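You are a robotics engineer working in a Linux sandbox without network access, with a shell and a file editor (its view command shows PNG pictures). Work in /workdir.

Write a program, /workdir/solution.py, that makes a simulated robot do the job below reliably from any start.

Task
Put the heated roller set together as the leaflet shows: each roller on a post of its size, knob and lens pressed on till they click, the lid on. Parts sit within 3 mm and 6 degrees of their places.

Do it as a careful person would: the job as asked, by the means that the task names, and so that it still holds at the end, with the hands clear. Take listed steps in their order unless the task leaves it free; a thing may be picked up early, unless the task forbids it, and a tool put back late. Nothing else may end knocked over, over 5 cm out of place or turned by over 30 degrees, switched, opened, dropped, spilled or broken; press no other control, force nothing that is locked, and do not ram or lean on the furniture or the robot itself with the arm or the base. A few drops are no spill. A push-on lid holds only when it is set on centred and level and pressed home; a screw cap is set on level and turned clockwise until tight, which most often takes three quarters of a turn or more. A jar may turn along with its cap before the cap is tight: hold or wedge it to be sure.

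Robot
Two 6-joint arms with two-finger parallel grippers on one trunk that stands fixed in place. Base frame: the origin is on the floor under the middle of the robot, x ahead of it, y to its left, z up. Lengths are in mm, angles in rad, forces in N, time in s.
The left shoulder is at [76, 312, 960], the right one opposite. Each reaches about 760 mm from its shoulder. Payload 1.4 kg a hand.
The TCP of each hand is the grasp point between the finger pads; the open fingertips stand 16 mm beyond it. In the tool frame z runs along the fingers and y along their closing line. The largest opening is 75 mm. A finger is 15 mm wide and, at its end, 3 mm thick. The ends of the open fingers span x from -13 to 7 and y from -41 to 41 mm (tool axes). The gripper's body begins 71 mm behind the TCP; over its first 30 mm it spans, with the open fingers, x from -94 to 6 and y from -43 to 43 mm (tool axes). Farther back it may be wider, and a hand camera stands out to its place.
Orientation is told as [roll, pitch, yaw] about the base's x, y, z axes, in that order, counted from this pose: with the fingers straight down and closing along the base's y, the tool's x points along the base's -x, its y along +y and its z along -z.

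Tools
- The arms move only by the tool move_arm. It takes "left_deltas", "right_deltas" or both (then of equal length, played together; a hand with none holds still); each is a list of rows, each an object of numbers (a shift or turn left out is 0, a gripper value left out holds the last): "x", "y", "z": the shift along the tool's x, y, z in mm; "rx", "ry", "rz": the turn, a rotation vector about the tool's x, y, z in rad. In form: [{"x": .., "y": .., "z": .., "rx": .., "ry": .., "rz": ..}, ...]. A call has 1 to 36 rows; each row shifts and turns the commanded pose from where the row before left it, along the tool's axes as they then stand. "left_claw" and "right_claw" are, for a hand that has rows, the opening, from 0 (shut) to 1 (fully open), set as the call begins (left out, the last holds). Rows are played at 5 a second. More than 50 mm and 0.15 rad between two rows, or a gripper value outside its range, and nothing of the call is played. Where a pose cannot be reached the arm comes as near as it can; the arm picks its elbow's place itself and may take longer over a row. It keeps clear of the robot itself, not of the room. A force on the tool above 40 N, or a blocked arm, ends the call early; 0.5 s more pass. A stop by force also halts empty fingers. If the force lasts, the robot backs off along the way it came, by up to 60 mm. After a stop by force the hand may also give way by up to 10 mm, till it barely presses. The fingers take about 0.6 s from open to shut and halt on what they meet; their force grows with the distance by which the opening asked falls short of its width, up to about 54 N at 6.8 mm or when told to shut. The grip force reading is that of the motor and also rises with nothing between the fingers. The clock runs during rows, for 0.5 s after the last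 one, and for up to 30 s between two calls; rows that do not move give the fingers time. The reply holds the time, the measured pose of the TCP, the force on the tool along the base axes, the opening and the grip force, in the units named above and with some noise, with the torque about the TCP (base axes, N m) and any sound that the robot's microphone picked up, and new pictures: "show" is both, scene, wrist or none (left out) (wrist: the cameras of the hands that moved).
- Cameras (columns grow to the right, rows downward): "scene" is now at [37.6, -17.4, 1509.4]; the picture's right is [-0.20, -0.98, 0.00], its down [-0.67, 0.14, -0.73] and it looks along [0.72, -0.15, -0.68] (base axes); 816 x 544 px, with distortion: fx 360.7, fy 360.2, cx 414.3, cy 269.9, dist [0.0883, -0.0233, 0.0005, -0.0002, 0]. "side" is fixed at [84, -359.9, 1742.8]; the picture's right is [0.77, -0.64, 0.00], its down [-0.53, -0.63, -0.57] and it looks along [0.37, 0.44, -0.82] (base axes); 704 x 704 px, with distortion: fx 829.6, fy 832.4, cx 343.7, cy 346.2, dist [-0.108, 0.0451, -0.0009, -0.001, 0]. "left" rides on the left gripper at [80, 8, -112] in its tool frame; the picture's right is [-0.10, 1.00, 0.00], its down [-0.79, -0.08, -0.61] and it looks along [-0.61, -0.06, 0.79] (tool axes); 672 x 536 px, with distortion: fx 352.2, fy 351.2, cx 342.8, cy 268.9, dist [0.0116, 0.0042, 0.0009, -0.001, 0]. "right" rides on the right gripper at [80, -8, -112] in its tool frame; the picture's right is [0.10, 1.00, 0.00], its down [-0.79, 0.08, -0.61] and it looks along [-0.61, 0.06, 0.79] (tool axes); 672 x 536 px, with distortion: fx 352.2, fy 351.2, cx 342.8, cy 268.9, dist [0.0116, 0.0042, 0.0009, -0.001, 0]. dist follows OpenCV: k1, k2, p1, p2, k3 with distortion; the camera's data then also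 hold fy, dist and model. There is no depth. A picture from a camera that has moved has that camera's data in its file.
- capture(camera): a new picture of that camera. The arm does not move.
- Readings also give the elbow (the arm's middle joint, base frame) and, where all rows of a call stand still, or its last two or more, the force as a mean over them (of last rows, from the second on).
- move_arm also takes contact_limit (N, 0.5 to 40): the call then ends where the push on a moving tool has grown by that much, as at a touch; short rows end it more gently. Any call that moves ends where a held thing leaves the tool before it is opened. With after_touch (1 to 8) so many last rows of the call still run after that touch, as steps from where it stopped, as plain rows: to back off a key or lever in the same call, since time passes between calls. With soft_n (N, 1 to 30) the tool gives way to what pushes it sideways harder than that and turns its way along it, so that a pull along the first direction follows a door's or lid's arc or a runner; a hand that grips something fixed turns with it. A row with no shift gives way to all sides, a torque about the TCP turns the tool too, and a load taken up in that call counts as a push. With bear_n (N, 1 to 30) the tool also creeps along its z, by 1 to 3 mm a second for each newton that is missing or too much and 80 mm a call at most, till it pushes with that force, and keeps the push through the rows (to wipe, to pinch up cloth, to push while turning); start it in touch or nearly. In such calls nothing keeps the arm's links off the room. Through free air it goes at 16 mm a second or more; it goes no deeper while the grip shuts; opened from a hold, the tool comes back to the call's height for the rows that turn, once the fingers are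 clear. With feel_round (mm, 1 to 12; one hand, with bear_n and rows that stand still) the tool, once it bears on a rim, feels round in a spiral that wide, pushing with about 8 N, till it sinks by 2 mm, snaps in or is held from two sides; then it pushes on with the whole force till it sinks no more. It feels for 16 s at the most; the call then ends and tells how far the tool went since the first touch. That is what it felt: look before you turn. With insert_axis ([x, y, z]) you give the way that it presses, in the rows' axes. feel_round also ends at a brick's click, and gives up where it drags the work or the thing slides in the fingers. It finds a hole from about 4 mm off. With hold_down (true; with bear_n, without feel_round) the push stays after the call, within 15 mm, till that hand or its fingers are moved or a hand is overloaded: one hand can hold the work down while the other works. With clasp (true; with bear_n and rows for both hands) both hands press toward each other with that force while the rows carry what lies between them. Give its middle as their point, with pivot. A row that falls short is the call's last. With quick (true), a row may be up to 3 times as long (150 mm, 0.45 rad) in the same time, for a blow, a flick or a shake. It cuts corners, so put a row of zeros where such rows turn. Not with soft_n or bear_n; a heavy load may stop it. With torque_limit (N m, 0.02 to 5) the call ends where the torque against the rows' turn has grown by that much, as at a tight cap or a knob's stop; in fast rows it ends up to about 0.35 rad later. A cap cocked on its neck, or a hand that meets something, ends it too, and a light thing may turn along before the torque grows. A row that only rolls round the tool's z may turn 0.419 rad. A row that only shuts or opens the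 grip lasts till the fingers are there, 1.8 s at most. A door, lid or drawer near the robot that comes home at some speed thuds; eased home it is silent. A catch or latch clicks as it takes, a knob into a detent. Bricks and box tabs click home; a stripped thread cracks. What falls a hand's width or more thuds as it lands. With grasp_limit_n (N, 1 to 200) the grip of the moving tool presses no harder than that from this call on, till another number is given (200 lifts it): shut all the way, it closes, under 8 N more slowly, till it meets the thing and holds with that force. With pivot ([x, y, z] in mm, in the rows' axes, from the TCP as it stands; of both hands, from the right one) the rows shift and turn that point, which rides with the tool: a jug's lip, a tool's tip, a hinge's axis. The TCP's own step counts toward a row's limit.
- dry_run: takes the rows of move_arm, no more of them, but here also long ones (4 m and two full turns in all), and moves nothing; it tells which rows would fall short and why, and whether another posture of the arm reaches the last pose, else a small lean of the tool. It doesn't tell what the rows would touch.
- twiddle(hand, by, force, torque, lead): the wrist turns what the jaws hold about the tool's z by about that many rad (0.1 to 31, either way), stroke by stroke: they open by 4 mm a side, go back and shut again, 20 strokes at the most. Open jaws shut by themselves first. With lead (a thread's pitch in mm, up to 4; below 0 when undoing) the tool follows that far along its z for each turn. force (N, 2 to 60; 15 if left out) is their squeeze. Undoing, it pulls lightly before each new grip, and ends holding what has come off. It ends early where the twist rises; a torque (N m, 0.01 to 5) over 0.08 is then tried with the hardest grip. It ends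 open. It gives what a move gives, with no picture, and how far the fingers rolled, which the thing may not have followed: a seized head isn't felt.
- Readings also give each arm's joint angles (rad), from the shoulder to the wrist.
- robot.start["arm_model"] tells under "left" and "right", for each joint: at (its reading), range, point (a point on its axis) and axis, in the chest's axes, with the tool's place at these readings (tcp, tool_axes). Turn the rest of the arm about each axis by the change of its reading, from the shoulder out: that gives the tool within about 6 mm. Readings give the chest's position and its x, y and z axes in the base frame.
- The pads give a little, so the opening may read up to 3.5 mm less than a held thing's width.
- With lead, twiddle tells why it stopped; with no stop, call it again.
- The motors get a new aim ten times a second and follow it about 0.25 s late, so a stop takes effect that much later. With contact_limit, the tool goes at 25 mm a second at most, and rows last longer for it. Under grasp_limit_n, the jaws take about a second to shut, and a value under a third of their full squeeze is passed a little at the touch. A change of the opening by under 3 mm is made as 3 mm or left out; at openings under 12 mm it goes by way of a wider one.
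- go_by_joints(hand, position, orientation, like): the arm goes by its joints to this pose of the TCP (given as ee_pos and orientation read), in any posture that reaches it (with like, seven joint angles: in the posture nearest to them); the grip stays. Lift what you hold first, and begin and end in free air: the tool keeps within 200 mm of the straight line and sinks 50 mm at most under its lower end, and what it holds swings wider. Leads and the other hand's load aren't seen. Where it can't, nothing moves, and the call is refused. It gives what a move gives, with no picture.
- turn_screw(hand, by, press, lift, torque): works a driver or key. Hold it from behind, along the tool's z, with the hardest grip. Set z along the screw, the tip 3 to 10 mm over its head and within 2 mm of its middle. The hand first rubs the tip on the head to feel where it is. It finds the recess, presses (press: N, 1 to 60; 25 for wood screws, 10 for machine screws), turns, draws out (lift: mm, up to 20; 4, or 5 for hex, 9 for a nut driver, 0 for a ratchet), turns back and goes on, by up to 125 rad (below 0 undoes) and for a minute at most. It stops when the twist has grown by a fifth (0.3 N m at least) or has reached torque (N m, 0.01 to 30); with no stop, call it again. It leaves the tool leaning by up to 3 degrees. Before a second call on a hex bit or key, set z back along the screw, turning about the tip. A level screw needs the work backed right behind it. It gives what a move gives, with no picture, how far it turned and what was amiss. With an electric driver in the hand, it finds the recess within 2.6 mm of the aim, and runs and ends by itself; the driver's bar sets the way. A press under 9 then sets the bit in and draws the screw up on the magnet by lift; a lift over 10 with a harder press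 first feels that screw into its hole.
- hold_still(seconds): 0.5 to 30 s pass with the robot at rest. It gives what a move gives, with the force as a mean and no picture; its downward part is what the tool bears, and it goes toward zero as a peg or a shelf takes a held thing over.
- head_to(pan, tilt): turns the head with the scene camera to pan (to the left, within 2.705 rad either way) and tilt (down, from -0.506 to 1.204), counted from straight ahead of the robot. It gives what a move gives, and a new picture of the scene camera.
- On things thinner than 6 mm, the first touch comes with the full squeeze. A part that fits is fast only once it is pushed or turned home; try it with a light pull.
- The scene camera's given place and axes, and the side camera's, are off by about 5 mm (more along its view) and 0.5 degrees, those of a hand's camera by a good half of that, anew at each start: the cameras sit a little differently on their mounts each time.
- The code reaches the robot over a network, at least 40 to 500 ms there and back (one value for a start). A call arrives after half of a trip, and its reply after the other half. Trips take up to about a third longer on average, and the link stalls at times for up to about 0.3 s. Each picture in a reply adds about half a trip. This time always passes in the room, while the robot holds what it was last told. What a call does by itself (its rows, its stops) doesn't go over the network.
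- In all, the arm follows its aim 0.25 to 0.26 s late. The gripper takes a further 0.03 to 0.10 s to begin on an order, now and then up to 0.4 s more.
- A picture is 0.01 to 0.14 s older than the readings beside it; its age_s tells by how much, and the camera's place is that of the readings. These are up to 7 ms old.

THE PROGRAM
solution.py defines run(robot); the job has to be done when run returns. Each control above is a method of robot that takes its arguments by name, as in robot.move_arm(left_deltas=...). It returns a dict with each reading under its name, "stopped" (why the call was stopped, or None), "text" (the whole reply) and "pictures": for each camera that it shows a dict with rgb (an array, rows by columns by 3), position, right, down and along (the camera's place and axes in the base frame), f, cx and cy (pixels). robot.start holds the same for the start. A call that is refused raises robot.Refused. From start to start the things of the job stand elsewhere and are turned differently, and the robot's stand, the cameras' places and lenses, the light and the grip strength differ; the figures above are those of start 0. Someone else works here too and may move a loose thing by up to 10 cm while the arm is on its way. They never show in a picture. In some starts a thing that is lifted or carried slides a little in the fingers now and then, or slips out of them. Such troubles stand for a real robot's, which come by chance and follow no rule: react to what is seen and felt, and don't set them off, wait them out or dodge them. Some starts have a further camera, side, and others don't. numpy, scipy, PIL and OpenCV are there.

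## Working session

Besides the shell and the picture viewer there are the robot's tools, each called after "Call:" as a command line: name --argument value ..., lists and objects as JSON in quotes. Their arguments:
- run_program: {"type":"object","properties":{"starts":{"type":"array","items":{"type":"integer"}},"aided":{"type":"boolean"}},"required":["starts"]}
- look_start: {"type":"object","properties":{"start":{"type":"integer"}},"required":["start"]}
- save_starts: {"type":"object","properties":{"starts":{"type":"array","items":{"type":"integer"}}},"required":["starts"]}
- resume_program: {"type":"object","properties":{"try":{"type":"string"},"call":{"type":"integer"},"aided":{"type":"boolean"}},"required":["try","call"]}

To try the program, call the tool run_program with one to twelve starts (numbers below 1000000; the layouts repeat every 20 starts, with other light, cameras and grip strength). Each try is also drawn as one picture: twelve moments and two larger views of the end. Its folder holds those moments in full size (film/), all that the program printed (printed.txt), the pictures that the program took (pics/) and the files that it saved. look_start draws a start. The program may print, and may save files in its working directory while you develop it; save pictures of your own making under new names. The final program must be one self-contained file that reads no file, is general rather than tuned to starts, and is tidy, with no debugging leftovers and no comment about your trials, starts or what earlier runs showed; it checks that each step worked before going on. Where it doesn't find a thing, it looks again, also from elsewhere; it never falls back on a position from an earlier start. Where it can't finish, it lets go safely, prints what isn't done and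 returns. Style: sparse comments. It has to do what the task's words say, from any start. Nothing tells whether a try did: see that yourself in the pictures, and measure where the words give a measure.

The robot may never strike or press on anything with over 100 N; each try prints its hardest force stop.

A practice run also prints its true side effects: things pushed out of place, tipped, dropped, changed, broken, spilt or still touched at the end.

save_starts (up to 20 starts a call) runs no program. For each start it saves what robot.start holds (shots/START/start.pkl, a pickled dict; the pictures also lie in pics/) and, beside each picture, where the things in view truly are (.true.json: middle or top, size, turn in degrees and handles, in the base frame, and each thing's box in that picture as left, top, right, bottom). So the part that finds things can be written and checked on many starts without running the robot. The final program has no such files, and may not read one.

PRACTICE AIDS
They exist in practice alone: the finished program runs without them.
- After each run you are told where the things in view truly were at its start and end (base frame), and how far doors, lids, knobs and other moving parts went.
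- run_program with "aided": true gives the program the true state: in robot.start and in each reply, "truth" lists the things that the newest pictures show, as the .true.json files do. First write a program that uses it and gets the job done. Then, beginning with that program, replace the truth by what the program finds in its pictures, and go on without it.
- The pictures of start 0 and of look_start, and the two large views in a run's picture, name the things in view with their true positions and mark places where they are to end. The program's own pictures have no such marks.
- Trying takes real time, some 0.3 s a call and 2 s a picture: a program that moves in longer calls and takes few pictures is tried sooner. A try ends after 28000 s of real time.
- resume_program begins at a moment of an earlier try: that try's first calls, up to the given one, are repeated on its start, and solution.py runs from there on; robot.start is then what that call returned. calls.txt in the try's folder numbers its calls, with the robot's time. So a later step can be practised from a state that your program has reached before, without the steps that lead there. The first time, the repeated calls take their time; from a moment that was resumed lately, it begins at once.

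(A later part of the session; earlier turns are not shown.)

```bash
cd /workdir; ls runs | tail -5; wc -l src/*.py; head -160 runs/034_start68/log.txt | cut -c1-220
```

```text
034_start73
034_start74
034_start75
034_start76
034_start77
  107 src/a_base.py
  155 src/b_arm.py
  138 src/c_shapes.py
  180 src/d_view.py
  156 src/e_world.py
  316 src/f_bench.py
  256 src/g_moves.py
  356 src/h_job.py
   54 src/z_dev.py
 1718 total
    look #6 r [ 2.1 -4.4  1.9  1.1  2.   2.9] [-0.9 -0.6 -0.1] hea:83/0.8 lar:40/0.9 lar:45/0.9 med:45/1.0 med:48/0.9 sma:48/0.9 sma:49/0.9 pin:46/1.0 len:12/1.0 lid:145/1.0
found [('lar', [510.0, 257.0, 748.0]), ('lar', [509.0, 187.0, 748.0]), ('med', [508.0, 119.0, 748.0]), ('med', [507.0, 55.0, 748.0]), ('sma', [506.0, -45.0, 748.0]), ('sma', [505.0, -104.0, 748.0]), ('pin', [503.0, -198.
plan large roller left 3.5 [52.  -4.5 -6.2] False
    look #9 l [-12.7  -0.6  -2.7   1.   -3.7  -0.9] [-0.   0.4 -1.4] hea:29/0.9 lar:84/1.0 lar:83/1.0 med:28/1.0 lid:37/0.8
    look #11 l [-12.9  -0.6  -2.9   1.   -3.7  -0.9] [-0.2  0.5 -1.8] lar:93/1.0 lar:81/1.0 med:30/1.0 lid:35/0.7
    align [-0.8  0.6  0.8] None
    grasp miss [0.6 1.2 0. ]
    opening 36.0
    look #14 l [-13.2  -0.8  -2.7   1.1  -3.8  -1. ] [-0.2  0.3 -1.9] lar:88/1.0 lar:93/0.9 med:35/1.0 lid:24/0.9
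    look #16 l [-15.3  -0.1  -7.4   0.3  -3.4  -0.9] [ 0.1  0.1 -2.6] lar:88/0.9
    look #19 l [-15.7  -0.1  -7.1   0.3  -3.5  -0.9] [ 0.1  0.1 -2.6] hea:16/0.0 lar:88/1.0
Trying again: the heater is not where it was.
    look #21 l [-14.5  -2.7  -3.    1.5  -3.9  -0.6] [ 0.1 -1.7 -1.6] lar:88/1.0 lar:81/1.0 med:32/1.0 lid:27/0.8
    down [ 2.1 -3.2 -0.5] [-0.3  0.5] [-0.3  0.2  3.3]
    look #27 l [-13.9  -1.4  -2.8   1.3  -3.9  -0.9] [ 0.6 -0.4 -1. ] hea:7/0.7 lar:94/0.9 lar:54/0.9 med:23/1.0 lid:26/0.9
    look #29 l [-13.4  -3.   -1.4   0.5  -3.9  -0.7] [ 0.3 -1.1  2.5] hea:150/0.9 lid:57/0.8
plan large roller left 4.1 [60.  -4.2 -6.6] False
    look #31 l [-16.1  -4.2  -0.9   1.2  -3.9  -1. ] [-0.1 -2.  -0.3] hea:3/1.0 lar:36/0.9 lar:40/0.9 med:17/0.9 lid:27/1.0
    look #33 l [-16.6  -4.3  -1.3   1.4  -4.1  -1.1] [-0.7 -2.2 -0.7] lar:78/0.9 lar:86/1.0 med:23/1.0 lid:24/1.0
    align [ 1.7  0.1 -1.3] None
    grasp miss [ 0.2 -0.  -0. ]
    opening 36.2
    look #36 l [-17.1  -1.5  -0.5   1.3  -4.   -1.2] [-0.9  0.5 -0.2] hea:8/1.0 lar:120/1.0 lar:117/1.0 med:34/1.0 lid:8/1.0
    look #38 l [-18.7  -1.1  -2.7   1.   -3.4  -1.1] [-1.3  0.6 -0.1] lar:121/1.0
    look #41 l [-19.1  -0.8  -3.8   0.5  -3.1  -1.1] [-1.2  0.9 -1.4] lar:121/1.0
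    align [-1.  -0.7  3.1] None
    dipped [ 0.3  1.8 -3.1]
    threaded [ 6.7  5.2 48.2]
     took slide_load 126 176
    look #50 l [-18.3  -0.9  -3.4   0.4  -3.2  -1. ] [-0.4  0.7 -1.1] hea:3/0.0 lar:126/1.0
    align [-4.5  0.9 -0.8] None
    look #55 l [-18.6  -1.   -2.9   0.4  -3.3  -1. ] [-0.6  0.7 -0.6] lar:127/1.0
    align [ 1.9 -1.2  0.9] None
    look #57 l [-18.8  -1.   -2.7   0.6  -3.4  -1. ] [-0.8  0.7 -0.4] lar:126/1.0
    align [ 0.7 -1.3 -0.8] None
    dipped [ 1.6  2.3 -5.3]
    threaded [-0.4  5.1 38.8]
    down [-0.6  3.5  2.6] [ 0.1 -0.1] [-2.8  0.4  5.6]
    look #66 l [-18.6  -1.3  -1.8   0.6  -3.4  -1.1] [-0.3  0.4 -0.3] hea:16/0.1 lar:47/0.9
    seated? [0.7 4.  4.6] [ 0.4 -0.3] 0.3 (np.int64(47), np.float64(0.851063829787234))
    seated? [-0.1  1.6  1.7] [ 1.9 -0.2] -0.1 (np.int64(52), np.float64(0.9615384615384616))
plan large roller left 2.7 [ 36.  -13.7  -6.9] False
    look #68 l [-11.9  -0.2  -3.4   0.5  -4.2  -0.7] [1.2 0.9 0.2] hea:105/1.0 lar:6/1.0 lar:116/1.0 med:93/1.0 med:76/1.0 sma:11/1.0 lid:98/1.0
    look #70 l [-11.8  -0.9  -3.1   0.7  -4.1  -0.7] [1.6 0.4 0.4] hea:82/1.0 lar:3/0.0 lar:128/1.0 med:100/1.0 med:80/1.0 lid:78/1.0
    align [-0.4 -2.5 -0.9] None
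    grasp miss [ 0.5 -0.5  1.2]
    opening 35.8
    look #75 l [-12.   -2.6  -3.2   0.7  -4.1  -0.5] [ 1.6 -1.3  0.2] hea:34/0.8 lar:7/0.1 lar:83/1.0 med:77/1.0 med:61/1.0 lid:71/1.0
    look #77 l [-11.   -5.4  -2.2   0.7  -4.   -0.6] [ 2.1 -3.4  2.1] hea:81/1.0 lar:26/1.0 lar:83/0.9 lid:39/0.9
    look #80 l [-11.4  -5.5  -2.2   0.7  -4.   -0.7] [ 1.8 -3.7  2.1] hea:104/0.9 lar:83/0.9 lid:39/1.0
    align [-1.6  0.5 -2.8] None
    dipped [-2.2  0.5 -9.6]
    threaded [-0.4 -1.3 37.7]
    down [-0.8 -0.8 -0.5] [ 0.1 -0. ] [-0.5 -0.2  5.4]
    look #88 l [-11.1  -4.2  -1.6   0.5  -3.8  -0.8] [ 2.2 -2.2  2.6] hea:73/0.9 lar:46/1.0 lar:125/0.9 lid:24/0.9
    seated? [0.3 0.1 0.5] [0.2 0. ] 7.6 (np.int64(125), np.float64(0.944))
    seated? [0.3 0.1 0.5] [0.2 0. ] 7.6 (np.int64(125), np.float64(0.944))
plan medium roller left 3.7 [ 52.  -21.9  -0.9] False
    look #90 l [-11.5  -2.7  -4.3   0.7  -4.   -1. ] [ 1.8 -0.8 -1.4] hea:59/0.9 lar:20/0.9 lar:56/0.7 med:79/0.9 med:98/1.0 sma:46/1.0 sma:22/0.9 lid:143/1.0
    look #92 l [-11.8  -2.7  -4.4   0.7  -4.   -0.9] [ 1.6 -0.6 -1.5] hea:20/0.9 lar:25/0.9 lar:69/0.7 med:84/0.9 med:75/1.0 sma:47/1.0 sma:21/0.9 lid:118/1.0
    align [ 1.4 -0.4  2. ] None
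    grasp miss [ 0.2 -0.  -0. ]
    opening 29.0
    look #95 l [-12.1  -2.3  -4.4   0.7  -4.1  -1. ] [ 1.5 -0.1 -1.6] hea:21/0.9 lar:25/1.0 lar:55/0.7 med:80/1.0 med:82/1.0 sma:56/1.0 sma:25/1.0 lid:93/0.8
    look #97 l [-9.6 -8.7 -4.   1.5 -3.8 -1.5] [ 3.3 -3.8  0.1] lar:59/1.0 med:81/0.9
    look #100 l [-10.1  -8.5  -4.4   1.3  -4.   -1.5] [ 3.1 -4.  -0.3] hea:2/0.5 lar:70/1.0 lar:23/1.0 med:80/0.9
    align [-1.4  1.6  0.1] None
    look #102 l [-10.6  -8.   -4.3   1.2  -4.   -1.5] [ 2.6 -3.5 -0.2] lar:70/1.0 lar:20/1.0 med:81/0.9
    align [ 0.9 -0.5  0.4] None
    dipped [ 0.3  0.6 -7.5]
    threaded [-1.2 -1.5 34.4]
    down [-1.1  0.4 -0.8] [0.2 0. ] [-0.8 -0.1  4.5]
    look #110 l [-9.4 -7.6 -3.5  1.2 -3.9 -1.5] [ 3.9 -3.1  0.5] hea:23/1.0 lar:35/0.6 lar:77/0.9 med:60/0.9
    seated? [0.3 0.6 0.3] [-0.1  0. ] 20.3 (np.int64(60), np.float64(0.95))
    seated? [0.3 0.6 0.3] [-0.1  0. ] 20.3 (np.int64(60), np.float64(0.95))
plan medium roller left 3.0 [ 40.  -28.8  -2. ] False
    look #112 l [-9.8 -2.7 -3.4  0.2 -4.1 -1. ] [ 2.5 -0.5  0. ] hea:54/0.9 med:22/1.0 med:109/1.0 sma:73/1.0 sma:45/1.0 pin:44/1.0 len:5/0.0 kno:9/0.9 lid:145/0.9
    look #114 l [-10.   -2.2  -3.7   0.2  -4.1  -0.9] [ 2.3  0.3 -0.2] hea:30/1.0 med:22/1.0 med:116/1.0 sma:57/1.0 sma:46/1.0 pin:44/1.0 len:4/0.0 kno:9/1.0 lid:128/1.0
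    align [2.8 0.6 1.9] None
    grasp miss [ 0.5 -0.8  1.3]
    opening 29.0
    look #117 l [-10.3  -2.   -3.6   0.2  -4.1  -0.9] [ 2.3  0.6 -0.2] med:27/1.0 med:80/1.0 sma:61/1.0 sma:48/1.0 pin:46/1.0 kno:10/1.0 lid:64/1.0
    look #119 l [-9.5 -7.7 -3.   1.1 -3.9 -1.3] [ 2.2 -2.6  1.2] hea:36/0.9 lar:63/0.8 lar:72/0.9 med:24/0.9 med:80/0.8 lid:52/0.9
    look #125 l [-9.6 -7.4 -2.4  0.9 -3.8 -1.4] [ 2.2 -2.3  1.8] hea:67/0.9 lar:64/0.8 lar:94/0.9 med:80/0.9 lid:46/0.8
    align [-1.5  0.5 -4.1] None
    dipped [ 1.8  0.1 -5.3]
    threaded [-0.   0.3 37.8]
    down [-1.7 -0.5 -1.1] [0.1 0. ] [-0.4  0.1  3.3]
    look #133 l [-9.9 -7.1 -2.5  0.9 -3.7 -1.5] [ 2.1 -1.9  1.7] hea:43/1.0 lar:63/0.8 lar:99/0.9 med:41/1.0 med:112/1.0 lid:45/1.0
    seated? [-0.6 -0.2  0.3] [0.2 0.1] 27.9 (np.int64(112), np.float64(0.9821428571428571))
    seated? [-0.6 -0.2  0.3] [0.2 0.1] 27.9 (np.int64(112), np.float64(0.9821428571428571))
plan small roller left 3.9 [ 56.  -38.2  -4.8] False
    look #135 l [-10.5  -4.6  -4.3   0.3  -3.9  -1. ] [ 2.4 -1.1 -1. ] sma:78/0.9 sma:64/1.0 pin:56/1.0 kno:22/1.0 lid:210/0.9
    look #137 l [-10.8  -6.8  -4.1   0.6  -3.9  -0.7] [ 2.3 -3.1 -0.9] sma:86/1.0 sma:69/1.0 pin:58/1.0 kno:21/0.8 lid:186/0.9
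    align [-0.  -1.6  1.1] None
    grasp miss [-0.4 -0.3  1.9]
    opening 23.4
    look #140 l [-10.9  -7.5  -4.5   0.7  -3.8  -0.8] [ 2.2 -3.8 -1.4] sma:96/1.0 sma:88/1.0 pin:60/0.9 kno:23/0.7 lid:142/0.8
    look #142 l [-10.3  -8.7  -4.2   1.1  -3.9  -1.6] [ 2.1 -2.5 -0.1] lar:47/0.9 med:52/1.0 sma:95/1.0 lid:20/0.9
    look #145 l [-11.1  -6.8  -4.1   0.9  -4.   -1.7] [ 1.3 -0.8  0. ] lar:13/0.5 med:63/1.0 med:16/1.0 sma:95/1.0 lid:24/0.7
    align [0.8 0.4 0.4] None
    dipped [ -1.8   0.  -10.2]
    threaded [-0.5  0.2 34. ]
    down [-0.9  1.6 -0.8] [ 0.3 -0.1] [-0.4 -0.2  4.7]
    look #153 l [-9.8 -8.  -3.6  1.  -3.8 -1.6] [ 2.7 -1.9  0.5] lar:7/0.9 med:34/1.0 med:70/0.9 sma:54/0.9 lid:31/0.9
    seated? [0.1 0.5 0.4] [-0.3  0.1] 34.6 (np.int64(54), np.float64(0.9259259259259259))
    seated? [0.1 0.5 0.4] [-0.3  0.1] 34.6 (np.int64(54), np.float64(0.9259259259259259))
plan small roller left 3.3 [ 40.  -42.7  -6.3] False
    look #155 l [-9.2 -5.5 -1.7  0.  -3.9 -0.9] [ 3.2 -1.4  1.5] sma:98/1.0 pin:66/1.0 len:20/1.0 kno:14/1.0 lid:233/0.9
    look #157 l [-9.1 -5.  -1.3  0.  -4.  -0.7] [ 3.4 -0.6  1.9] sma:106/1.0 pin:68/1.0 len:16/1.0 kno:14/1.0 lid:197/0.9
    align [ 1.2 -0.2  2. ] None
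    grasp miss [ 0.7 -1.1 -0.1]
    opening 22.8
    look #160 l [-9.3 -4.5 -1.5  0.3 -3.9 -0.7] [ 3.3 -0.1  1.6] sma:72/1.0 pin:73/1.0 len:4/1.0 kno:12/1.0 lid:133/0.9
    look #162 l [-9.8 -8.  -2.9  1.1 -4.  -1.4] [ 1.5 -1.1  0.9] hea:6/0.8 lar:54/0.7 lar:58/0.8 med:54/1.0 med:67/0.9 sma:32/0.9 sma:72/0.8 lid:86/0.8
    look #165 l [-10.4  -7.1  -2.1   0.9  -3.9  -1.4] [ 1.1 -0.4  1.8] hea:18/0.9 lar:53/0.8 lar:72/0.8 med:55/0.9 med:86/0.9 sma:29/0.9 sma:71/0.7 lid:85/0.8
    align [ 0.4  1.2 -0.8] None
    dipped [ 0.1  0.2 -8.4]
    threaded [-0.7 -0.6 37.6]
    down [-0.7  0.3 -1.5] [ 0.3 -0. ] [-1.5  0.1  3.7]
    look #173 l [-9.6 -7.3 -2.1  0.9 -3.8 -1.4] [ 1.9 -0.5  1.6] lar:51/0.9 lar:92/0.8 med:54/0.9 med:113/0.9 sma:52/1.0 sma:104/0.9 lid:91/0.8
    seated? [-0.   0.   0.5] [-0.   0.1] 37.0 (np.int64(104), np.float64(0.8653846153846154))
    seated? [-0.   0.   0.5] [-0.   0.1] 37.0 (np.int64(104), np.float64(0.8653846153846154))
plan pin cup right 4.9 [60.  14.3 33.9] False
    look #176 r [ 7.1 -9.2  3.3  0.8  2.3  3.1] [ 0.4 -1.4  1.9] med:9/1.0 med:6/0.5 sma:23/0.9 sma:32/0.9 pin:70/1.0 len:11/0.8 kno:28/0.8 lid:202/0.9
    look #178 r [ 6.6 -9.6  3.3  0.9  2.2  3.1] [-0.1 -1.8  2. ] lar:2/0.5 med:18/0.9 med:14/1.0 sma:24/1.0 sma:27/0.9 pin:105/0.9 len:9/0.4 kno:31/0.7 lid:168/0.8
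    align [-2.2 -0.3 -2.4] None
    grasp miss [-0.3  0.6 -1.1]
    opening 36.0
    look #183 r [ 6.3 -8.8  3.4  0.7  2.2  3. ] [-0.4 -1.   2.3] lar:3/1.0 med:13/0.9 med:14/1.0 sma:23/1.0 sma:26/1.0 pin:97/1.0 len:13/0.5 kno:29/0.6 lid:122/0.8
     notice lid [-58.6 173.1  35.2]
    look #185 r [ 12.1 -19.3   3.5   1.1   2.8   2.7] [ 0.8 -3.4  2.3] lar:38/0.9 med:48/0.8 med:47/1.0 sma:42/1.0 sma:97/0.9 pin:97/1.0 lid:197/0.7
    look #188 r [ 12.1 -19.2   3.3   1.    2.8   2.6] [ 0.9 -3.1  2.1] lar:39/0.9 med:32/1.0 med:51/1.0 sma:19/0.9 sma:103/1.0 pin:97/1.0 lid:140/0.3
    align [-0.5 -0.4 -0.3] None
    dipped [-1.1 -0.6 -9.4]
    down [-1.1 -1.2 -1.4] [0.5 0.3] [-1.6 -1.1  4.4]
     took turn_camera 360 401
    look #195 r [ 14.6 -17.6   5.    0.5   2.6   2.8] [ 3.5 -1.9  3.6] lar:40/1.0 med:39/0.9 med:52/1.0 sma:42/0.6 sma:101/0.9 pin:63/1.0 lid:202/0.1
    seated? [-0.7 -0.4 -0.1] [1.  0.5] 20.1 (np.int64(63), np.float64(0.9523809523809523))
    seated? [-0.7 -0.4 -0.1] [1.  0.5] 20.1 (np.int64(63), np.float64(0.9523809523809523))
plan lens right 7.4 [40.  11.9 46.1] (array([511.9, 141.9, 748.5]), 3)
    look #197 r [  6.2 -10.8   3.2   0.4   2.1   3.3] [-1.9  1.2  1.2] len:40/0.8 kno:57/1.0 lid:122/0.0
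    look #199 r [ 6.4 -9.4  1.2  0.8  1.9  3.4] [-2.3  2.3 -0.4] len:43/1.0 kno:57/1.0 lid:115/0.0
    align [-1.2  2.4  3. ] None
    grasp miss [0.1 0.7 0.1]
    opening 12.4
    look #202 r [ 6.3 -9.4  0.8  0.8  1.8  3.5] [-2.6  2.2 -0.5] len:26/0.7 kno:60/0.7 lid:111/0.0
    look #204 r [ 12.1 -18.5   2.3   1.2   2.5   3.5] [ 0.6 -2.8  1.1] hea:14/0.8 med:3/1.0 len:26/0.8 lid:53/0.0
    down [ 4.2 -7.  -0.8] [0.2 0.4] [-3.4 -3.3  3.6]
    look #210 r [ 14.1 -17.9   3.5   0.6   2.7   3.1] [ 2.7 -1.9  2.2] hea:26/0.9 lar:28/1.0 med:6/1.0 len:39/0.9 lid:73/0.1
plan lens left 4.6 [ 28.  -19.8  -7.5] False
    look #213 l [-11.3  -8.1  -2.7   0.5  -4.2  -0.5] [-0.4  1.   0.7] hea:33/0.9 lar:9/1.0 lar:50/0.9 med:15/1.0 len:39/0.8 kno:26/1.0 lid:66/0.0
    look #215 l [-11.4  -8.6  -2.6   0.6  -4.2  -0.5] [-0.4  0.5  0.9] hea:35/0.8 lar:4/1.0 lar:43/0.9 med:1/1.0 len:42/0.9 kno:26/1.0 lid:48/0.0
    align [ 0.1 -0.3 -1.4] None
    grasp miss [ 0.3 -0.1 -0.2]
    opening 12.4
    look #220 l [-11.2  -7.7  -3.4   0.4  -4.1  -0.6] [-0.2  1.4 -0. ] hea:35/0.7 lar:42/1.0 len:22/0.7 kno:22/1.0 lid:52/0.1
    look #222 l [-11.7 -10.1  -2.8   0.5  -4.2  -0.5] [-1.  -0.3  1. ] hea:41/1.0 lar:1/1.0 lar:10/1.0 med:50/1.0 len:22/0.5 lid:47/0.0
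    look #225 l [-11.9 -11.4  -2.9   0.7  -4.1  -0.4] [-1.  -1.7  0.9] hea:33/1.0 med:42/1.0 len:22/0.8 lid:42/0.0
    align [0.6 0.1 0.1] None
```

```bash
cd /workdir; cat src/g_moves.py
```

```text
class Mover(Bench):
    """Looking, and moving a hand without touching anything. Poses here are the true ones."""

    def look(self, hand):
        for _ in range(3):  # a picture is a little older than its readings, so the hand has to be at rest
            before, reply = hand.reading, hand.play([], 1, show='wrist')
            if apart(before, hand.reading)[0] < 4:
                break
        for each in self.hands:
            each.read(reply)
            each.drift()
        view = View(reply['pictures'][hand.side], hand.camera)
        if self.heater.known:
            self.take_in(view)
            self.notice(view)
            dev_look(self, hand, view, reply)  #dev
        return view

    def notice(self, view):
        """Finds anew what has been moved on the table, if the rest of the picture fits."""
        gone = [part for part in self.world.missing() if part in self.parts and part.parent is self.table]
        count, share = self.world.tally([thing for thing in self.obstacles() if thing not in gone])
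        for part in gone if count > 40 and share > .6 else ():
            before = part.at  #dev
            self.find(part, view)
            print('     notice', part.name, part.at - before)  #dev

    def sees(self, thing, least=.35):
        count, share = self.world.tally([thing])
        return count * share >= 8 and share >= least

    def gaps(self, hand, T, opening, but=None):
        """The room between the hand at T and the table, and each thing on it."""
        points = place(T, hand.points(opening))
        gaps = [self.gap(points, [thing]).min() for thing in self.obstacles(but)]
        return vec(points[:, 2].min() - self.table.at[2] + 3, *gaps)

    def hidden(self, hand, T, part, foot):
        """How far other parts reach into the sight of a part at foot, for the hand at T."""
        line = np.linspace(place(T, hand.camera.T[:3, 3]), foot + UP * 10, 25)
        others = [thing for thing in self.obstacles(part) if thing is not self.heater]
        return max(part.half[0] - self.gap(line, others).min(), 0) * part.round

    def safe_height(self, hand, goal):
        """How high the tool has to pass on its way to the goal."""
        points = hand.points(hand.opening)
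        if hand.load:
            points = np.vstack([points, place(hand.load.T, hand.load.skin)])
        first, height = hand.tool.pose, -np.inf
        boxes = [place(thing.pose, solid.corners) for thing in self.obstacles() for solid in thing.solids]
        boxes = [(box.min(0) - 15, box.max(0) + 15) for box in boxes]
        for share in np.linspace(0, 1, int(apart(first, goal)[0] / 25) + 3):
            T = between(first, goal, share)
            cloud = place(T, points)
            for low, high in boxes:
                over = ((cloud[:, :2] > low[:2]) & (cloud[:, :2] < high[:2])).all(1)
                if over.any():
                    height = max(height, T[2, 3] + high[2] + 3 - cloud[over, 2].min())
        return height

    def halfway(self, hand, goal):
        """A plain posture on the way to the goal; with a load, one over the table."""
        point = min(hand.tool.at, goal[:3, 3], key=lambda point: norm(point - hand.pivots[1]))
        ways = (pose((*point[:2], self.table.at[2] + 160), tool_axes(lean * DEG, hand.bearing(point)))
                for lean in (10, 25, 40) if hand.load)
        return next((T for T in ways if hand.bend(hand.aim(T)) > .8), hand.home)

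    def travel(self, hand, goal, **options):
        """Up, across and down; in two legs if the hand has to turn far."""
        far = goal is not hand.home and apart(hand.tool.pose, goal)[1] > 85 * DEG
        for end in ([self.halfway(hand, goal)] if far else []) + [goal]:
            height = self.safe_height(hand, end)
            ways = [shifted(T, UP * (height - T[2, 3])) for T in (hand.tool.pose, end) if T[2, 3] < height - 1]
            hand.move(*[hand.aim(T) for T in (*ways, end)], **options)

    def rise(self, hand, height):
        hand.move(shifted(hand.reading, UP * height), step=10)

    def other(self, hand):
        return self.hands[hand is self.left]

    def park(self, hand):
        if apart(hand.tool.pose, hand.home)[0] > 60:
            self.travel(hand, hand.home)

    def vantage(self, hand, point, distance, slope, aside, clear=4 * DEG):
        """The tool's pose from which its camera sees the point so far clear of the fingers; None if out of reach."""
        azimuth = hand.bearing(point) + aside
        R = tool_axes(max(58 * DEG + clear - slope, 0), azimuth)
        for far in distance + np.arange(0, 130, 20):
            eye = point - far * vec(np.cos(slope) * np.cos(azimuth), np.cos(slope) * np.sin(azimuth), -np.sin(slope))
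            T = pose(eye - R @ hand.camera.T[:3, 3], R)
            if hand.bend(hand.aim(T)) > .8 and self.gaps(hand, T, 75).min() > 25 and T[2, 3] > self.table.at[2] + 125:
                return T

    def lookouts(self, part=None, foot=None):
        """Hands and poses to look from: first those with the best sight of a part's place, then all over the bench."""
        if part and self.within_reach(foot):
            views = [(hand, self.vantage(hand, foot + UP * 25, 270, slope * DEG, aside * DEG))
                     for slope, aside in ((45, 0), (45, 25), (45, -25), (35, 0), (35, 40), (35, -40))
                     for hand in sorted(self.hands, key=lambda hand: norm(hand.pivots[1] - foot))]
            views = [view for view in views if view[1] is not None]
            yield from sorted(views, key=lambda view: self.hidden(*view, part, foot))[:4]
        for x, y, lean, azimuth in ((370, 130, 24, -12), (270, 130, 0, -12), (350, 400, 24, 20), (450, 130, 35, -25)):
            for hand in self.hands:
                yield hand, pose((x, y * hand.outward, 1010), tool_axes(lean * DEG, azimuth * DEG * hand.outward))

    def visit(self, hand, T):
        self.park(self.other(hand))
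        self.travel(hand, T, **hand.claw(75))
        return self.look(hand)

    def close_in(self, hand, frame, goal, within, twist=None):
        """Brings a frame that rides with the hand to its goal, going by the readings."""
        for step in range(5):
            miss, angle = goal() - frame.at, twist and twist()
            miss[2] *= abs(miss[2]) > 1.5 * within + .5
            if max(norm(miss), 90 * abs(angle or 0)) < within or norm(miss) > 6 and step > 2:
                break
            if norm(miss) > 6:
                hand.move(upright(frame.at + miss, angle or 0) @ pose(-frame.at) @ hand.reading, step=8)
            else:
                hand.nudge(frame.at, miss, angle)

    def align(self, hand, eye, frame, goal, within, twist=None):
        """Looks and corrects till a frame that rides with the hand stands over its goal."""
        for left in range(5, -1, -1):
            miss = goal() - frame.at
            print('    align', -miss, twist and round(twist() / DEG, 1))  #dev
            if max(norm(miss[:2]), 90 * abs(twist()) if twist else 0) < within * (1 if left > 2 else 1.7):
                return
            if left:
                self.close_in(hand, frame, goal, within * .8, twist)
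                self.look(eye)
        raise Trouble(f'the {hand.side} hand could not be lined up')


# How a hand may lean against a part's axis. With the first ones the part can stand, with the others it has fallen.
LEANS = np.r_[16:61:4, 75, 90, 105, 120, 132, -48, -60, -75, -90, -105, -120, -130] * DEG
STANDING = abs(LEANS - 38 * DEG) < 25 * DEG
HANDLING = 2.5  # what it costs to take a part up once more


class Planner(Mover):
    """Chooses the hand for a part and how it leans. A part keeps its lean in the hand from start to end."""

    def tilt(self, T, lean):
        return lean - np.sign(lean) * np.pi / 2 * stance(T)

    def around(self, part, T, height, R):
        """The tool's pose with the axes R and the pads round the part at T, so far up its axis."""
        depth = max(part.grip[1], (19 - part.half[0]) * lies(T))
        return pose(place(T, UP * height) - R[:, 2] * depth, R)

    def hold(self, part, T, lean, azimuth):
        R = tool_axes(self.tilt(T, lean), azimuth if part.spins(T) else azimuth + half_turn(heading(T) - azimuth))
        return self.around(part, T, part.grip[0] if lean in LEANS[STANDING] else part.height / 2, R)

    def asides(self, part, T, lean, straight):
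        """How far aside from the straight way a hand may come to the part at T."""
        if lies(T):
            return [2 * half_turn((heading(T) + np.pi * (lean < 0) - straight) / 2)] * int(abs(lean) > 45 * DEG)
        if abs(self.tilt(T, lean) - 38 * DEG) > 25 * DEG:
            return []
        if part.round:
            return vec(0, 10, -10, 20, -20, 30, -30, 45, -45, 60, -60) * DEG
        return [half_turn(heading(T) - straight)]

    def cost(self, hand, part, T, goal, opening):
        """What speaks against a hold: a stretched arm, and things close to the hand or in its camera's way."""
        bend = min(hand.bend(hand.aim(shifted(goal, UP * z))) for z in (0, max(part.stops[0], 50)))
        gaps = self.gaps(hand, goal, opening, part) if bend else np.zeros(1)
        if gaps.min() <= 0:
            return np.inf
        hidden = self.hidden(hand, shifted(goal, UP * part.stops[0]), part, T[:3, 3])
        return 3 * max(.95 - bend, 0) + .04 * (np.maximum(8 - gaps, 0) ** 2).sum() + .1 * hidden

    def holds(self, hand, part, T, opening):
        """For each lean: what the best hold on the part at T costs, and its azimuth."""
        straight = hand.bearing(T[:3, 3])
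        table = np.full((len(LEANS), 2), np.inf)
        for row, lean in zip(table, LEANS):
            for aside in self.asides(part, T, lean, straight):
                goal = self.hold(part, T, lean, straight + aside)
                if abs(aside) >= row[0] or aside == 0 and not hand.bend(hand.aim(goal)):
                    break
                cost = abs(aside) + self.cost(hand, part, T, goal, opening)
                if cost < row[0]:
                    row[:] = cost, straight + aside
        table[:, 0] += 2 * (self.tilt(T, LEANS) - 24 * DEG) ** 2
        if not part.round:  # fingers that lie too flat get no firm hold on the lid's handle
            table[LEANS > 54 * DEG, 0] += 3 * HANDLING
        for failed, lean in self.failures:
            table[:, 0] += .6 * (failed is hand) * (abs(LEANS - lean) < 6 * DEG)
        return table

    def tight_hold(self, part):
        """The best hold by its sides or its ends on a part that lies in a tight place, with the fingers hardly
        wider than it: the hand, its pose in the part's axes, and the width between the pads."""
        T, ways = part.pose, []
        for hand, quarter, tilt, share in itertools.product(self.hands, range(4), range(-30, 46, 15), (.5, .25, .75)):
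            if lies(T) and (share == .5 or part.height > 30 and quarter % 2 == 0):
                span = part.height if quarter % 2 else part.width
                goal = self.around(part, T, share * part.height, tool_axes(tilt * DEG, heading(T) + quarter * 90 * DEG))
                cost = self.cost(hand, part, T, goal, span + 9) + abs(share - .5) + abs(tilt - 20) / 60
                ways.append((cost + self.random.uniform(0, .2 * len(self.failures)), hand, inv(T) @ goal, span))
        cost, *way = min(ways, key=lambda way: way[0], default=[np.inf])
        if cost == np.inf:
            raise Trouble(f'no hand can take the {part.name} to its place')
        return way

    def spots(self, part, *hands, nearer=0, room=24):
        """Free places on the table, among those where things have stood or so much nearer; the roomy and handy
        ones first."""
        hull = ConvexHull(np.vstack([self.footprints, self.footprints - (nearer, 0)]))
        points = grid(400, 15) + (*self.footprints.mean(0), self.table.at[2])
        points = points[(points[:, :2] @ hull.equations[:, :2].T + hull.equations[:, 2]).max(1) < -12 - nearer / 4]
        foot = part.skin[part.skin[:, 2] < 3] + UP * 10
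        points = sorted(points, key=lambda point: sum(norm(point - hand.pivots[1]) ** 2 for hand in hands))
        for least, most in ((35, np.inf), (room, 35)) if part.round else ((15, np.inf),):
            for point in points:
                T = upright(point, np.mean([hand.bearing(point) for hand in (hands[0], *hands)]))
                if least < self.gap(place(T, foot), self.obstacles(part)).min() <= most:
                    yield T

    def beds(self, part, *hands):
        """Places to lay a fallen part on: crosswise before one hand, which can then raise it, or in line for both."""
        for spot in itertools.islice(self.spots(part, *hands, nearer=55), 0, 12 * part.round, 5):
            for aside in (0, 180) if hands[1:] else (-105, -90, 90, 105):
                yield spot @ pose(R=turn(UP * aside * DEG)) @ part.on_side

    def plan(self, part):
        """The first leg of the best way to the seat: the lean, the azimuths at both ends, the hand, and the
        spot if the leg ends on the table. None if there is no way."""
        places = [part.pose, self.seat(part)]
        holds = lambda T, opening=part.wide: [self.holds(hand, part, T, opening) for hand in self.hands]
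        table = np.array([holds(places[0]), holds(places[1], min(part.width + 7, 75))])
        taker = self.hands[table[1, :, :, 0].min(1).argmin()]
        giver = self.hands[table[0, :, :, 0][:, STANDING].min(1).argmin()]
        stages = [[], itertools.islice(self.spots(part, taker, giver), 0, 18, 3)]
        if stance(part.pose) and table[0].min() < np.inf:
            stages += [self.beds(part, *hands) for hands in ([self.left], [self.right], self.hands)]
        for stage, spots in enumerate(stages):
            for spot in spots:
                places, table = places + [spot], np.vstack([table, [holds(spot)]])
            legs = table[:, None, ..., 0] + table[..., 0] + HANDLING
            rest = np.where(np.arange(len(places)) == 1, 0, np.inf)
            for _ in range(4):
                rest = np.minimum(rest, (legs.min((2, 3)) + rest).min(1))
            if rest[0] < (np.inf if stage else table[:2, ..., 0].min((1, 2)).sum() + 2 * HANDLING):
                break
        else:
            return None
        end, k, lean = np.unravel_index((legs[0] + rest[:, None, None]).argmin(), legs[0].shape)
        print('plan', part.name, self.hands[k].side, round(rest[0], 1), vec(LEANS[lean], *table[[0, end], k, lean, 1]) / DEG, end > 1 and (places[end][:3, 3], round(heading(places[end]) / DEG)))  #dev
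        return LEANS[lean], *table[[0, end], k, lean, 1], self.hands[k], places[end] if end > 1 else None
```

```bash
cd /workdir; cat src/f_bench.py
```

```text
class Hand(Arm):
    """An arm with the frames of its tool, camera and fingers as they truly lie. The wrist's frame holds
    what the six joints' offsets and the mount make of the reading, the tool's the rest of the error."""
    REST = spread(2.5, .5)

    def __init__(self, robot, side, world):
        self.world = world
        self.offsets, self.effect = Frame(world, doubt=vec(.8, 1, 1.2, 2, 2, 3) * DEG), 0
        self.wrist = Frame(world, doubt=spread(4, 1))
        self.tool = Frame(world, self.wrist, doubt=self.REST)
        self.fingers = [Frame(world, self.tool, solids=finger_shape(way)) for way in (-1, 1)]
        super().__init__(robot, side)
        mount = inv(self.reading) @ camera_pose(robot.start['pictures'][side])
        self.camera = Frame(world, self.tool, mount, spread(2.5, .3))
        self.pieces = [*self.fingers, Frame(world, self.tool, solids=palm_shape())]
        shapes = [piece.solids for piece in self.pieces]
        self.skins = [np.vstack([solid.skin(step) for solid, step in zip(solids, steps)]) for solids, steps in zip(
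            [*shapes[:2], shapes[2] + camera_shape(*mount[:3, 3])], [(5, 10, 16), (5, 10, 16), (16, 25, 10, 14)])]
        self.looked, self.load, self.span = self.reading, None, 0
        self.outward = np.sign(self.pivots[1][1])
        self.home = pose(self.pivots[1] * (1, 1, 0) + (210, 50 * self.outward, 1010), tool_axes(10 * DEG, 0))

    def read(self, reply):
        super().read(reply)
        self.wrist.base = self.reading
        for finger, way in zip(self.fingers, (-1, 1)):
            finger.T = pose((0, way * self.opening / 2, 0))

    def play(self, *arguments, **options):
        reply = super().play(*arguments, **options)
        if self.load and not self.grips():
            part, self.load = self.load, None
            self.world.attach(part, None)
            part.known = False
            raise Trouble(f'the {part.name} has slipped out')
        return reply

    def grips(self):
        return self.span - 5.5 < self.opening < self.span + 3

    def points(self, opening):
        return np.vstack([skin + (0, way * opening / 2, 0) for skin, way in zip(self.skins, (-1, 1, 0))])

    def aim(self, T):
        """The reading at which the tool truly lies at T."""
        return T @ inv(self.tool.pose) @ self.reading

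    def drift(self):
        """Carries the tool's error over to a new posture. On the way its load may have slid down."""
        far, angle = apart(self.reading, self.looked)
        way, world = far + 200 * angle, self.world
        effect = np.kron(np.eye(2), self.reading[:3, :3].T) @ self.forward(self.q)[1]
        world.follow(self.wrist, self.offsets, effect - self.effect)
        kept = np.exp(-(way / 300) ** 2)
        world.follow(self.tool, self.tool, (kept - 1) * np.eye(6))
        world.loosen(self.tool, self.REST * np.sqrt(1 - kept ** 2) + spread(.3, .07) * min(way + .1, 16) ** .5)
        if self.load:
            world.loosen(self.load, spread(UP * min(far / 40, 3), 0))
        self.looked, self.effect = self.reading, effect


class Part(Frame):
    """grip: the height on the part, and how far along the pads it lies. stops: the heights over its seat at
    which it is lined up, to within play; the last lies 5 mm over the edge that it has to pass."""

    def __init__(self, world, name, solids, seat, width, grip, stops, play, clicks=False):
        super().__init__(world, solids=solids, name=name)
        self.seat, self.width, self.grip, self.stops, self.play = seat, width, grip, stops, play
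        self.clicks = clicks
        self.known = self.offered = self.done = False
        corners = np.vstack([solid.corners for solid in solids])
        self.height, self.half = corners[:, 2].max(), abs(corners[:, :2]).max(0)
        self.round = abs(self.half[0] - self.half[1]) < 1
        self.wide = min(width + 22, 75)
        self.on_side = pose((-self.height / 2, 0, self.half[0]), turn((0, np.pi / 2, 0)))
        self.flip = pose(UP * self.height, np.diag([1, -1, -1]))
        self.skin = np.vstack([solid.skin(max(6, solid.radius / 8)) for solid in solids])

    def spins(self, T):
        """Whether at T it is the same from all sides."""
        return self.round and not lies(T)

    def doubt(self, T):
        """How it may be off if it rests about at T."""
        return spread((.5, 4, 4), (8, 0, 0)) if lies(T) else spread((5, 5, .5), 0 if self.round else UP * 6)


def grid(span, step):
    line = np.arange(-(span // step), span // step + 1) * step
    return np.stack(np.meshgrid(line, line, [0.]), -1).reshape(-1, 3)


class Bench:
    """What stands where, as the cameras tell it."""

    def __init__(self, robot):
        self.robot = robot
        world = self.world = World()
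        self.hands = self.left, self.right = [Hand(robot, side, world) for side in ('left', 'right')]
        self.table = Frame(world)
        self.heater = Frame(world, solids=heater_shape(), name='heater')
        self.heater.known = False
        self.parts = [Part(world, size + ' roller', roller_shape(size), vec(x, SIZES[size][6], DECK),
                           2 * SIZES[size][1], (54, 2), [POST + 5], 2) for size in SIZES for x in POST_ROWS]
        self.parts += [Part(world, 'pin cup', cup_shape(), CUP_RING, 38, (38, 6), [14], 1.4),
                       Part(world, 'lens', lens_shape(), SOCKET, 13.5, (13, 12), [11], .9, True),
                       Part(world, 'knob', knob_shape(), SHAFT, 25.5, (12, 10), [15], 1, True),
                       Part(world, 'lid', lid_shape(), LID_SEAT, 69, (83, 10), [72, RIM + 7], 1.3)]
        self.failures, self.way, self.taken = [], (None, 0), None
        self.random = np.random.default_rng(0)

    def seat(self, part):
        return self.heater.pose @ pose(part.seat)

    def unseen(self, view):
        return [piece for hand in self.hands if hand.camera is not view.camera for piece in hand.pieces]

    def take_in(self, view):
        """Fits all to a picture. If that goes poorly, the camera, the heater or a load may lie farther off."""
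        world, skip = self.world, self.unseen(view)
        start = world.save()
        world.fit(view, skip)
        found = lambda: np.prod(world.tally(world.things()))
        for change, group, least, poor, good in ((self.turn_camera, self.obstacles(), 14, .7, .45),
                                                 (self.jolt_camera, self.obstacles(), 70, .3, .6),
                                                 (self.move_heater, self.assembly(), 70, .3, .6),
                                                 (self.slide_load, self.loads(), 14, .87, .6)):
            count, share = world.tally(group)
            if count >= least and share < poor:
                first, before, seen = world.save(), found(), world.seen
                world.restore(start)
                change(view)
                changed = world.save()
                world.fit(view, skip)
                if found() > before + 7 + .06 * count and world.tally(group)[1] > good:
                    print('     took', change.__name__, round(before), round(found()))  #dev
                    start = changed
                else:
                    world.restore(first)
                    world.seen = seen
        gone, seen = world.missing(), world.seen
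        if gone:
            world.restore(start)
            world.fit(view, skip + gone)
            world.seen = {**seen, **world.seen}

    def scatter(self, view, things, T, doubt):
        """The move, in the axes T, that lays the things' colours best on the picture."""
        edges = Edges(view, things, [thing for thing in self.world.things() if thing not in things], 9).telling()
        best = np.eye(4)
        for scale, depth in ((2.5, 5), (.6, 3), (.2, 2)) * (len(edges.points) > 5):
            steps = self.random.uniform(-scale, scale, (1200, 6)) * doubt
            moves = np.tile(np.eye(4), (len(steps), 1, 1))
            moves[1:, :3, 3], moves[1:, :3, :3] = steps[1:, :3], Rotation.from_rotvec(steps[1:, 3:]).as_matrix()
            best = best @ moves[view.likeness(edges, T @ best @ moves @ inv(T), depth).argmax()]
        return best

    def turn_camera(self, view):
        tool, world, cov = view.camera.parent, self.world, self.world.cov
        move = self.scatter(view, self.obstacles(), tool.pose, world.doubt(tool, self.heater) + spread(1.5, .5))
        world.tell(tool, self.heater, inv(self.heater.pose) @ tool.pose @ inv(move), spread(.1, .01))
        world.cov = cov

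    def jolt_camera(self, view):
        self.world.loosen(view.camera.parent, spread(7, 1.5))
        self.turn_camera(view)

    def move_heater(self, view):
        move = self.scatter(view, self.assembly(), self.heater.pose, spread((40, 40, 0), UP * 4))
        self.heater.T = self.heater.T @ move
        self.world.loosen(self.heater, spread((5, 5, 0), UP * 3))

    def slide_load(self, view):
        for part in self.loads():
            part.T = self.scatter(view, [part], part.parent.pose, spread((3, 0, 3), (0, 5, 0))) @ part.T
            A = adjoint(inv(part.T))
            self.world.cov[part.slot, part.slot] += A * spread((2, .3, 2), (.5, 3, .5)) ** 2 @ A.T

    def loads(self):
        """The held parts that reach far enough out of the fingers to show how they lie."""
        return [hand.load for hand in self.hands if hand.load and hand.load.height > 30]

    def obstacles(self, but=None):
        grounds = self.table, self.heater
        return [thing for thing in self.world.things() if thing.parent in grounds and thing is not but]

    def assembly(self):
        return [thing for thing in self.obstacles() if self.heater in (thing, thing.parent)]

    def find_heater(self, view):
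        """Two of its ring marks give a guess at its place and height; the fit tells which guess holds."""
        world, eye = self.world, view.camera.at
        rings = [(size[0], vec(x, size[6], DECK), size[5] - 3) for size in SIZES.values() for x in POST_ROWS]
        rays = {colour: [ray / -ray[2] for ray in view.blobs(colour) if ray[2] < -.1] for colour, _, _ in rings}
        guesses = []
        for (one, a, _), (other, b, _) in itertools.combinations(rings, 2):
            for ra, rb in itertools.product(rays[one], rays[other]):
                drop = norm(b - a) / (norm(rb - ra) + 1e-9)
                if one != other and 90 < drop < 600:
                    T = upright((0, 0, 0), np.arctan2(*(rb - ra)[1::-1]) - np.arctan2(*(b - a)[1::-1]))
                    guesses.append(shifted(T, eye + drop * ra - place(T, a)))
        if not guesses:
            return False
        guesses, score = np.array(guesses), 0
        around = np.array([turn(UP * k * np.pi / 4)[0] for k in range(8)])
        for colour, middle, radius in rings:
            for kind, r, weight in ((colour, radius, 1), ('white', radius + 10, .25)):
                points = np.einsum('mij,nj->mni', guesses[:, :3, :3], middle + r * around) + guesses[:, None, :3, 3]
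                share = view.sample(cv2.GaussianBlur(view.share(kind), (0, 0), 2), view.project(points))
                score = score + weight * np.sqrt(share.mean(1))
        saved, best = world.save(), (.55, None)
        for T in guesses[np.argsort(-score)[:6]]:
            world.put(self.table, None, T, spread(40, UP * 10))
            world.put(self.heater, self.table, np.eye(4), 0)
            world.fit(view, self.unseen(view))
            count, share = world.seen.get(self.heater, (0, 0))
            if count > 40 and share > best[0]:
                best = share, world.save()
            world.restore(saved)
            if best[0] > .8:
                break
        world.restore(best[1] or saved)
        return self.heater.known

    def guesses(self, part, view, posture, yaws):
        """Places on the table or the heater where a part's colour fits in this posture, the best first."""
        eye, others, found = view.camera.at, self.obstacles(part), []
        depth, middle = max(2.5, part.half[0] / 10), place(posture, UP * part.height / 2)[2]
        parts = [thing for thing in others if thing is not self.heater]
        rays = view.blobs(part.solids[0].colour, 6, parts) if part.round else view.blobs('violet', 200)
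        for ray, (ground, level) in itertools.product(rays, ((self.table, 0), (self.heater, DECK))):
            foot = eye + ray * (ground.at[2] + level + middle - eye[2]) / ray[2] - UP * middle
            if ray[2] > -.1 or not self.within_reach(foot):
                continue
            shifts = grid(1.4 * middle + 6, depth * 1.2)
            if level:
                shifts = shifts[self.gap(foot + shifts - UP * 6, [self.heater]) < 0]
            shifts = shifts[self.gap(foot + shifts + UP * (8 + part.half[0] * bool(level)), others) > part.half[0] - 4]
            moves = np.tile(np.eye(4), (len(shifts), 1, 1))
            moves[:, :3, 3] = shifts
            for yaw in yaws if len(moves) else ():
                part.parent, part.T = None, upright(foot, yaw * DEG) @ posture
                edges = Edges(view, [part], spacing=5 if part.round else 10).telling()
                if len(edges.points) > 5:
                    score = view.likeness(edges, moves, depth) / max(len(edges.points), .7 * edges.whole)
                    found.append((score.max(), ground, inv(ground.pose) @ shifted(part.T, shifts[score.argmax()])))
        return [guess[1:] for guess in sorted(found, key=lambda guess: -guess[0]) if guess[0] > .2]

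    def tries(self, part, view, fallen):
        """Where to try a part: in its seat, standing elsewhere, and lying either way round. With each
        come its doubt, and the share of its edges that is enough to try no further."""
        if part.offered:
            yield self.heater, pose(part.seat), spread(1, 1.5), .6
        for ground, T in self.guesses(part, view, np.eye(4), [0] if part.round else np.arange(-90, 90, 7.5))[:4]:
            yield ground, T, part.doubt(T), .8
        if fallen and part.round:
            for ground, T in self.guesses(part, view, part.on_side, range(0, 360, 15))[:3]:
                for way in (T, T @ part.flip):
                    yield ground, way, part.doubt(T), 1

    def find(self, part, view, fallen=False):
        """Looks for a part. Edges that it takes from its twin don't count, and if it lies, an end has to show."""
        world, best = self.world, (0, None, self.world.seen)
        saved, others = world.save(), [thing for thing in world.things() if thing is not part]
        twins = [thing for thing in others if thing.name == part.name]
        twins_found = lambda *more: sum(np.prod(seen) for seen in world.match(view, twins, [*others, *more]).values())
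        before = twins_found()
        for ground, T, doubt, enough in self.tries(part, view, fallen):
            world.put(part, ground, T, doubt)
            world.fit(view, others)
            count, share = world.tally([part])
            share = (count * share + twins_found(part) - before) / max(count, .4 * Edges(view, [part]).whole + 1)
            sideways = lies(T) and abs(unit(place(inv(part.pose), view.camera.at) - UP * part.height / 2)[2]) < .4
            print('      try', part.name, part.at, lies(T) and round(heading(part.pose) / DEG), count, round(share, 2)) if fallen else 0  #dev
            if count >= 10 and share > .6 and count * (share - .5) > best[0] and not sideways:
                best = count * (share - .5), world.save(), {**best[2], **world.seen}
                if share > enough:
                    break
            world.restore(saved)
        world.restore(best[1] or saved)
        world.seen = best[2]
        return best[1] is not None

    def mistaken(self, part, view):
        """How a small part has landed shows only from near by. Sets it right if another posture fits clearly better."""
        world, saved, seen = self.world, self.world.save(), self.world.seen
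        others = [thing for thing in world.things() if thing is not part]
        foot = place(part.T, UP * part.height / 2) * (1, 1, 0) + UP * DECK * (part.parent is self.heater)
        postures = [np.eye(4), part.flip, *(pose(R=turn(UP * k * np.pi / 9)) @ part.on_side for k in range(18))]
        fits = []
        for T in [part.T] + [shifted(posture, foot) for posture in postures]:
            world.put(part, part.parent, T, part.doubt(T))
            world.fit(view, others)
            fits.append((view.closeness(Edges(view, [part], others, 2).telling()), world.save()))
            world.restore(saved)
        score, state = max(fits, key=lambda fit: fit[0])
        print('    postures', round(fits[0][0]), round(fits[1][0]), round(fits[2][0]), round(score))  #dev
        better = score > max(fits[0][0] + 9, 0)
        world.restore(state if better else saved)
        world.seen = seen
        return better

    def within_reach(self, point):
        return min(norm(point - hand.pivots[1]) for hand in self.hands) < 790

    def gap(self, points, things):
        """About how far each point is from the nearest of the things."""
        gaps = np.full(len(points), 60.)
        for thing in things:
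            local = place(inv(thing.pose), points)
            for solid in thing.solids:
                near = np.linalg.norm(local - solid.middle, axis=1) < solid.radius + 60
                gaps[near] = np.minimum(gaps[near], solid.gap(local[near]))
        return gaps
```

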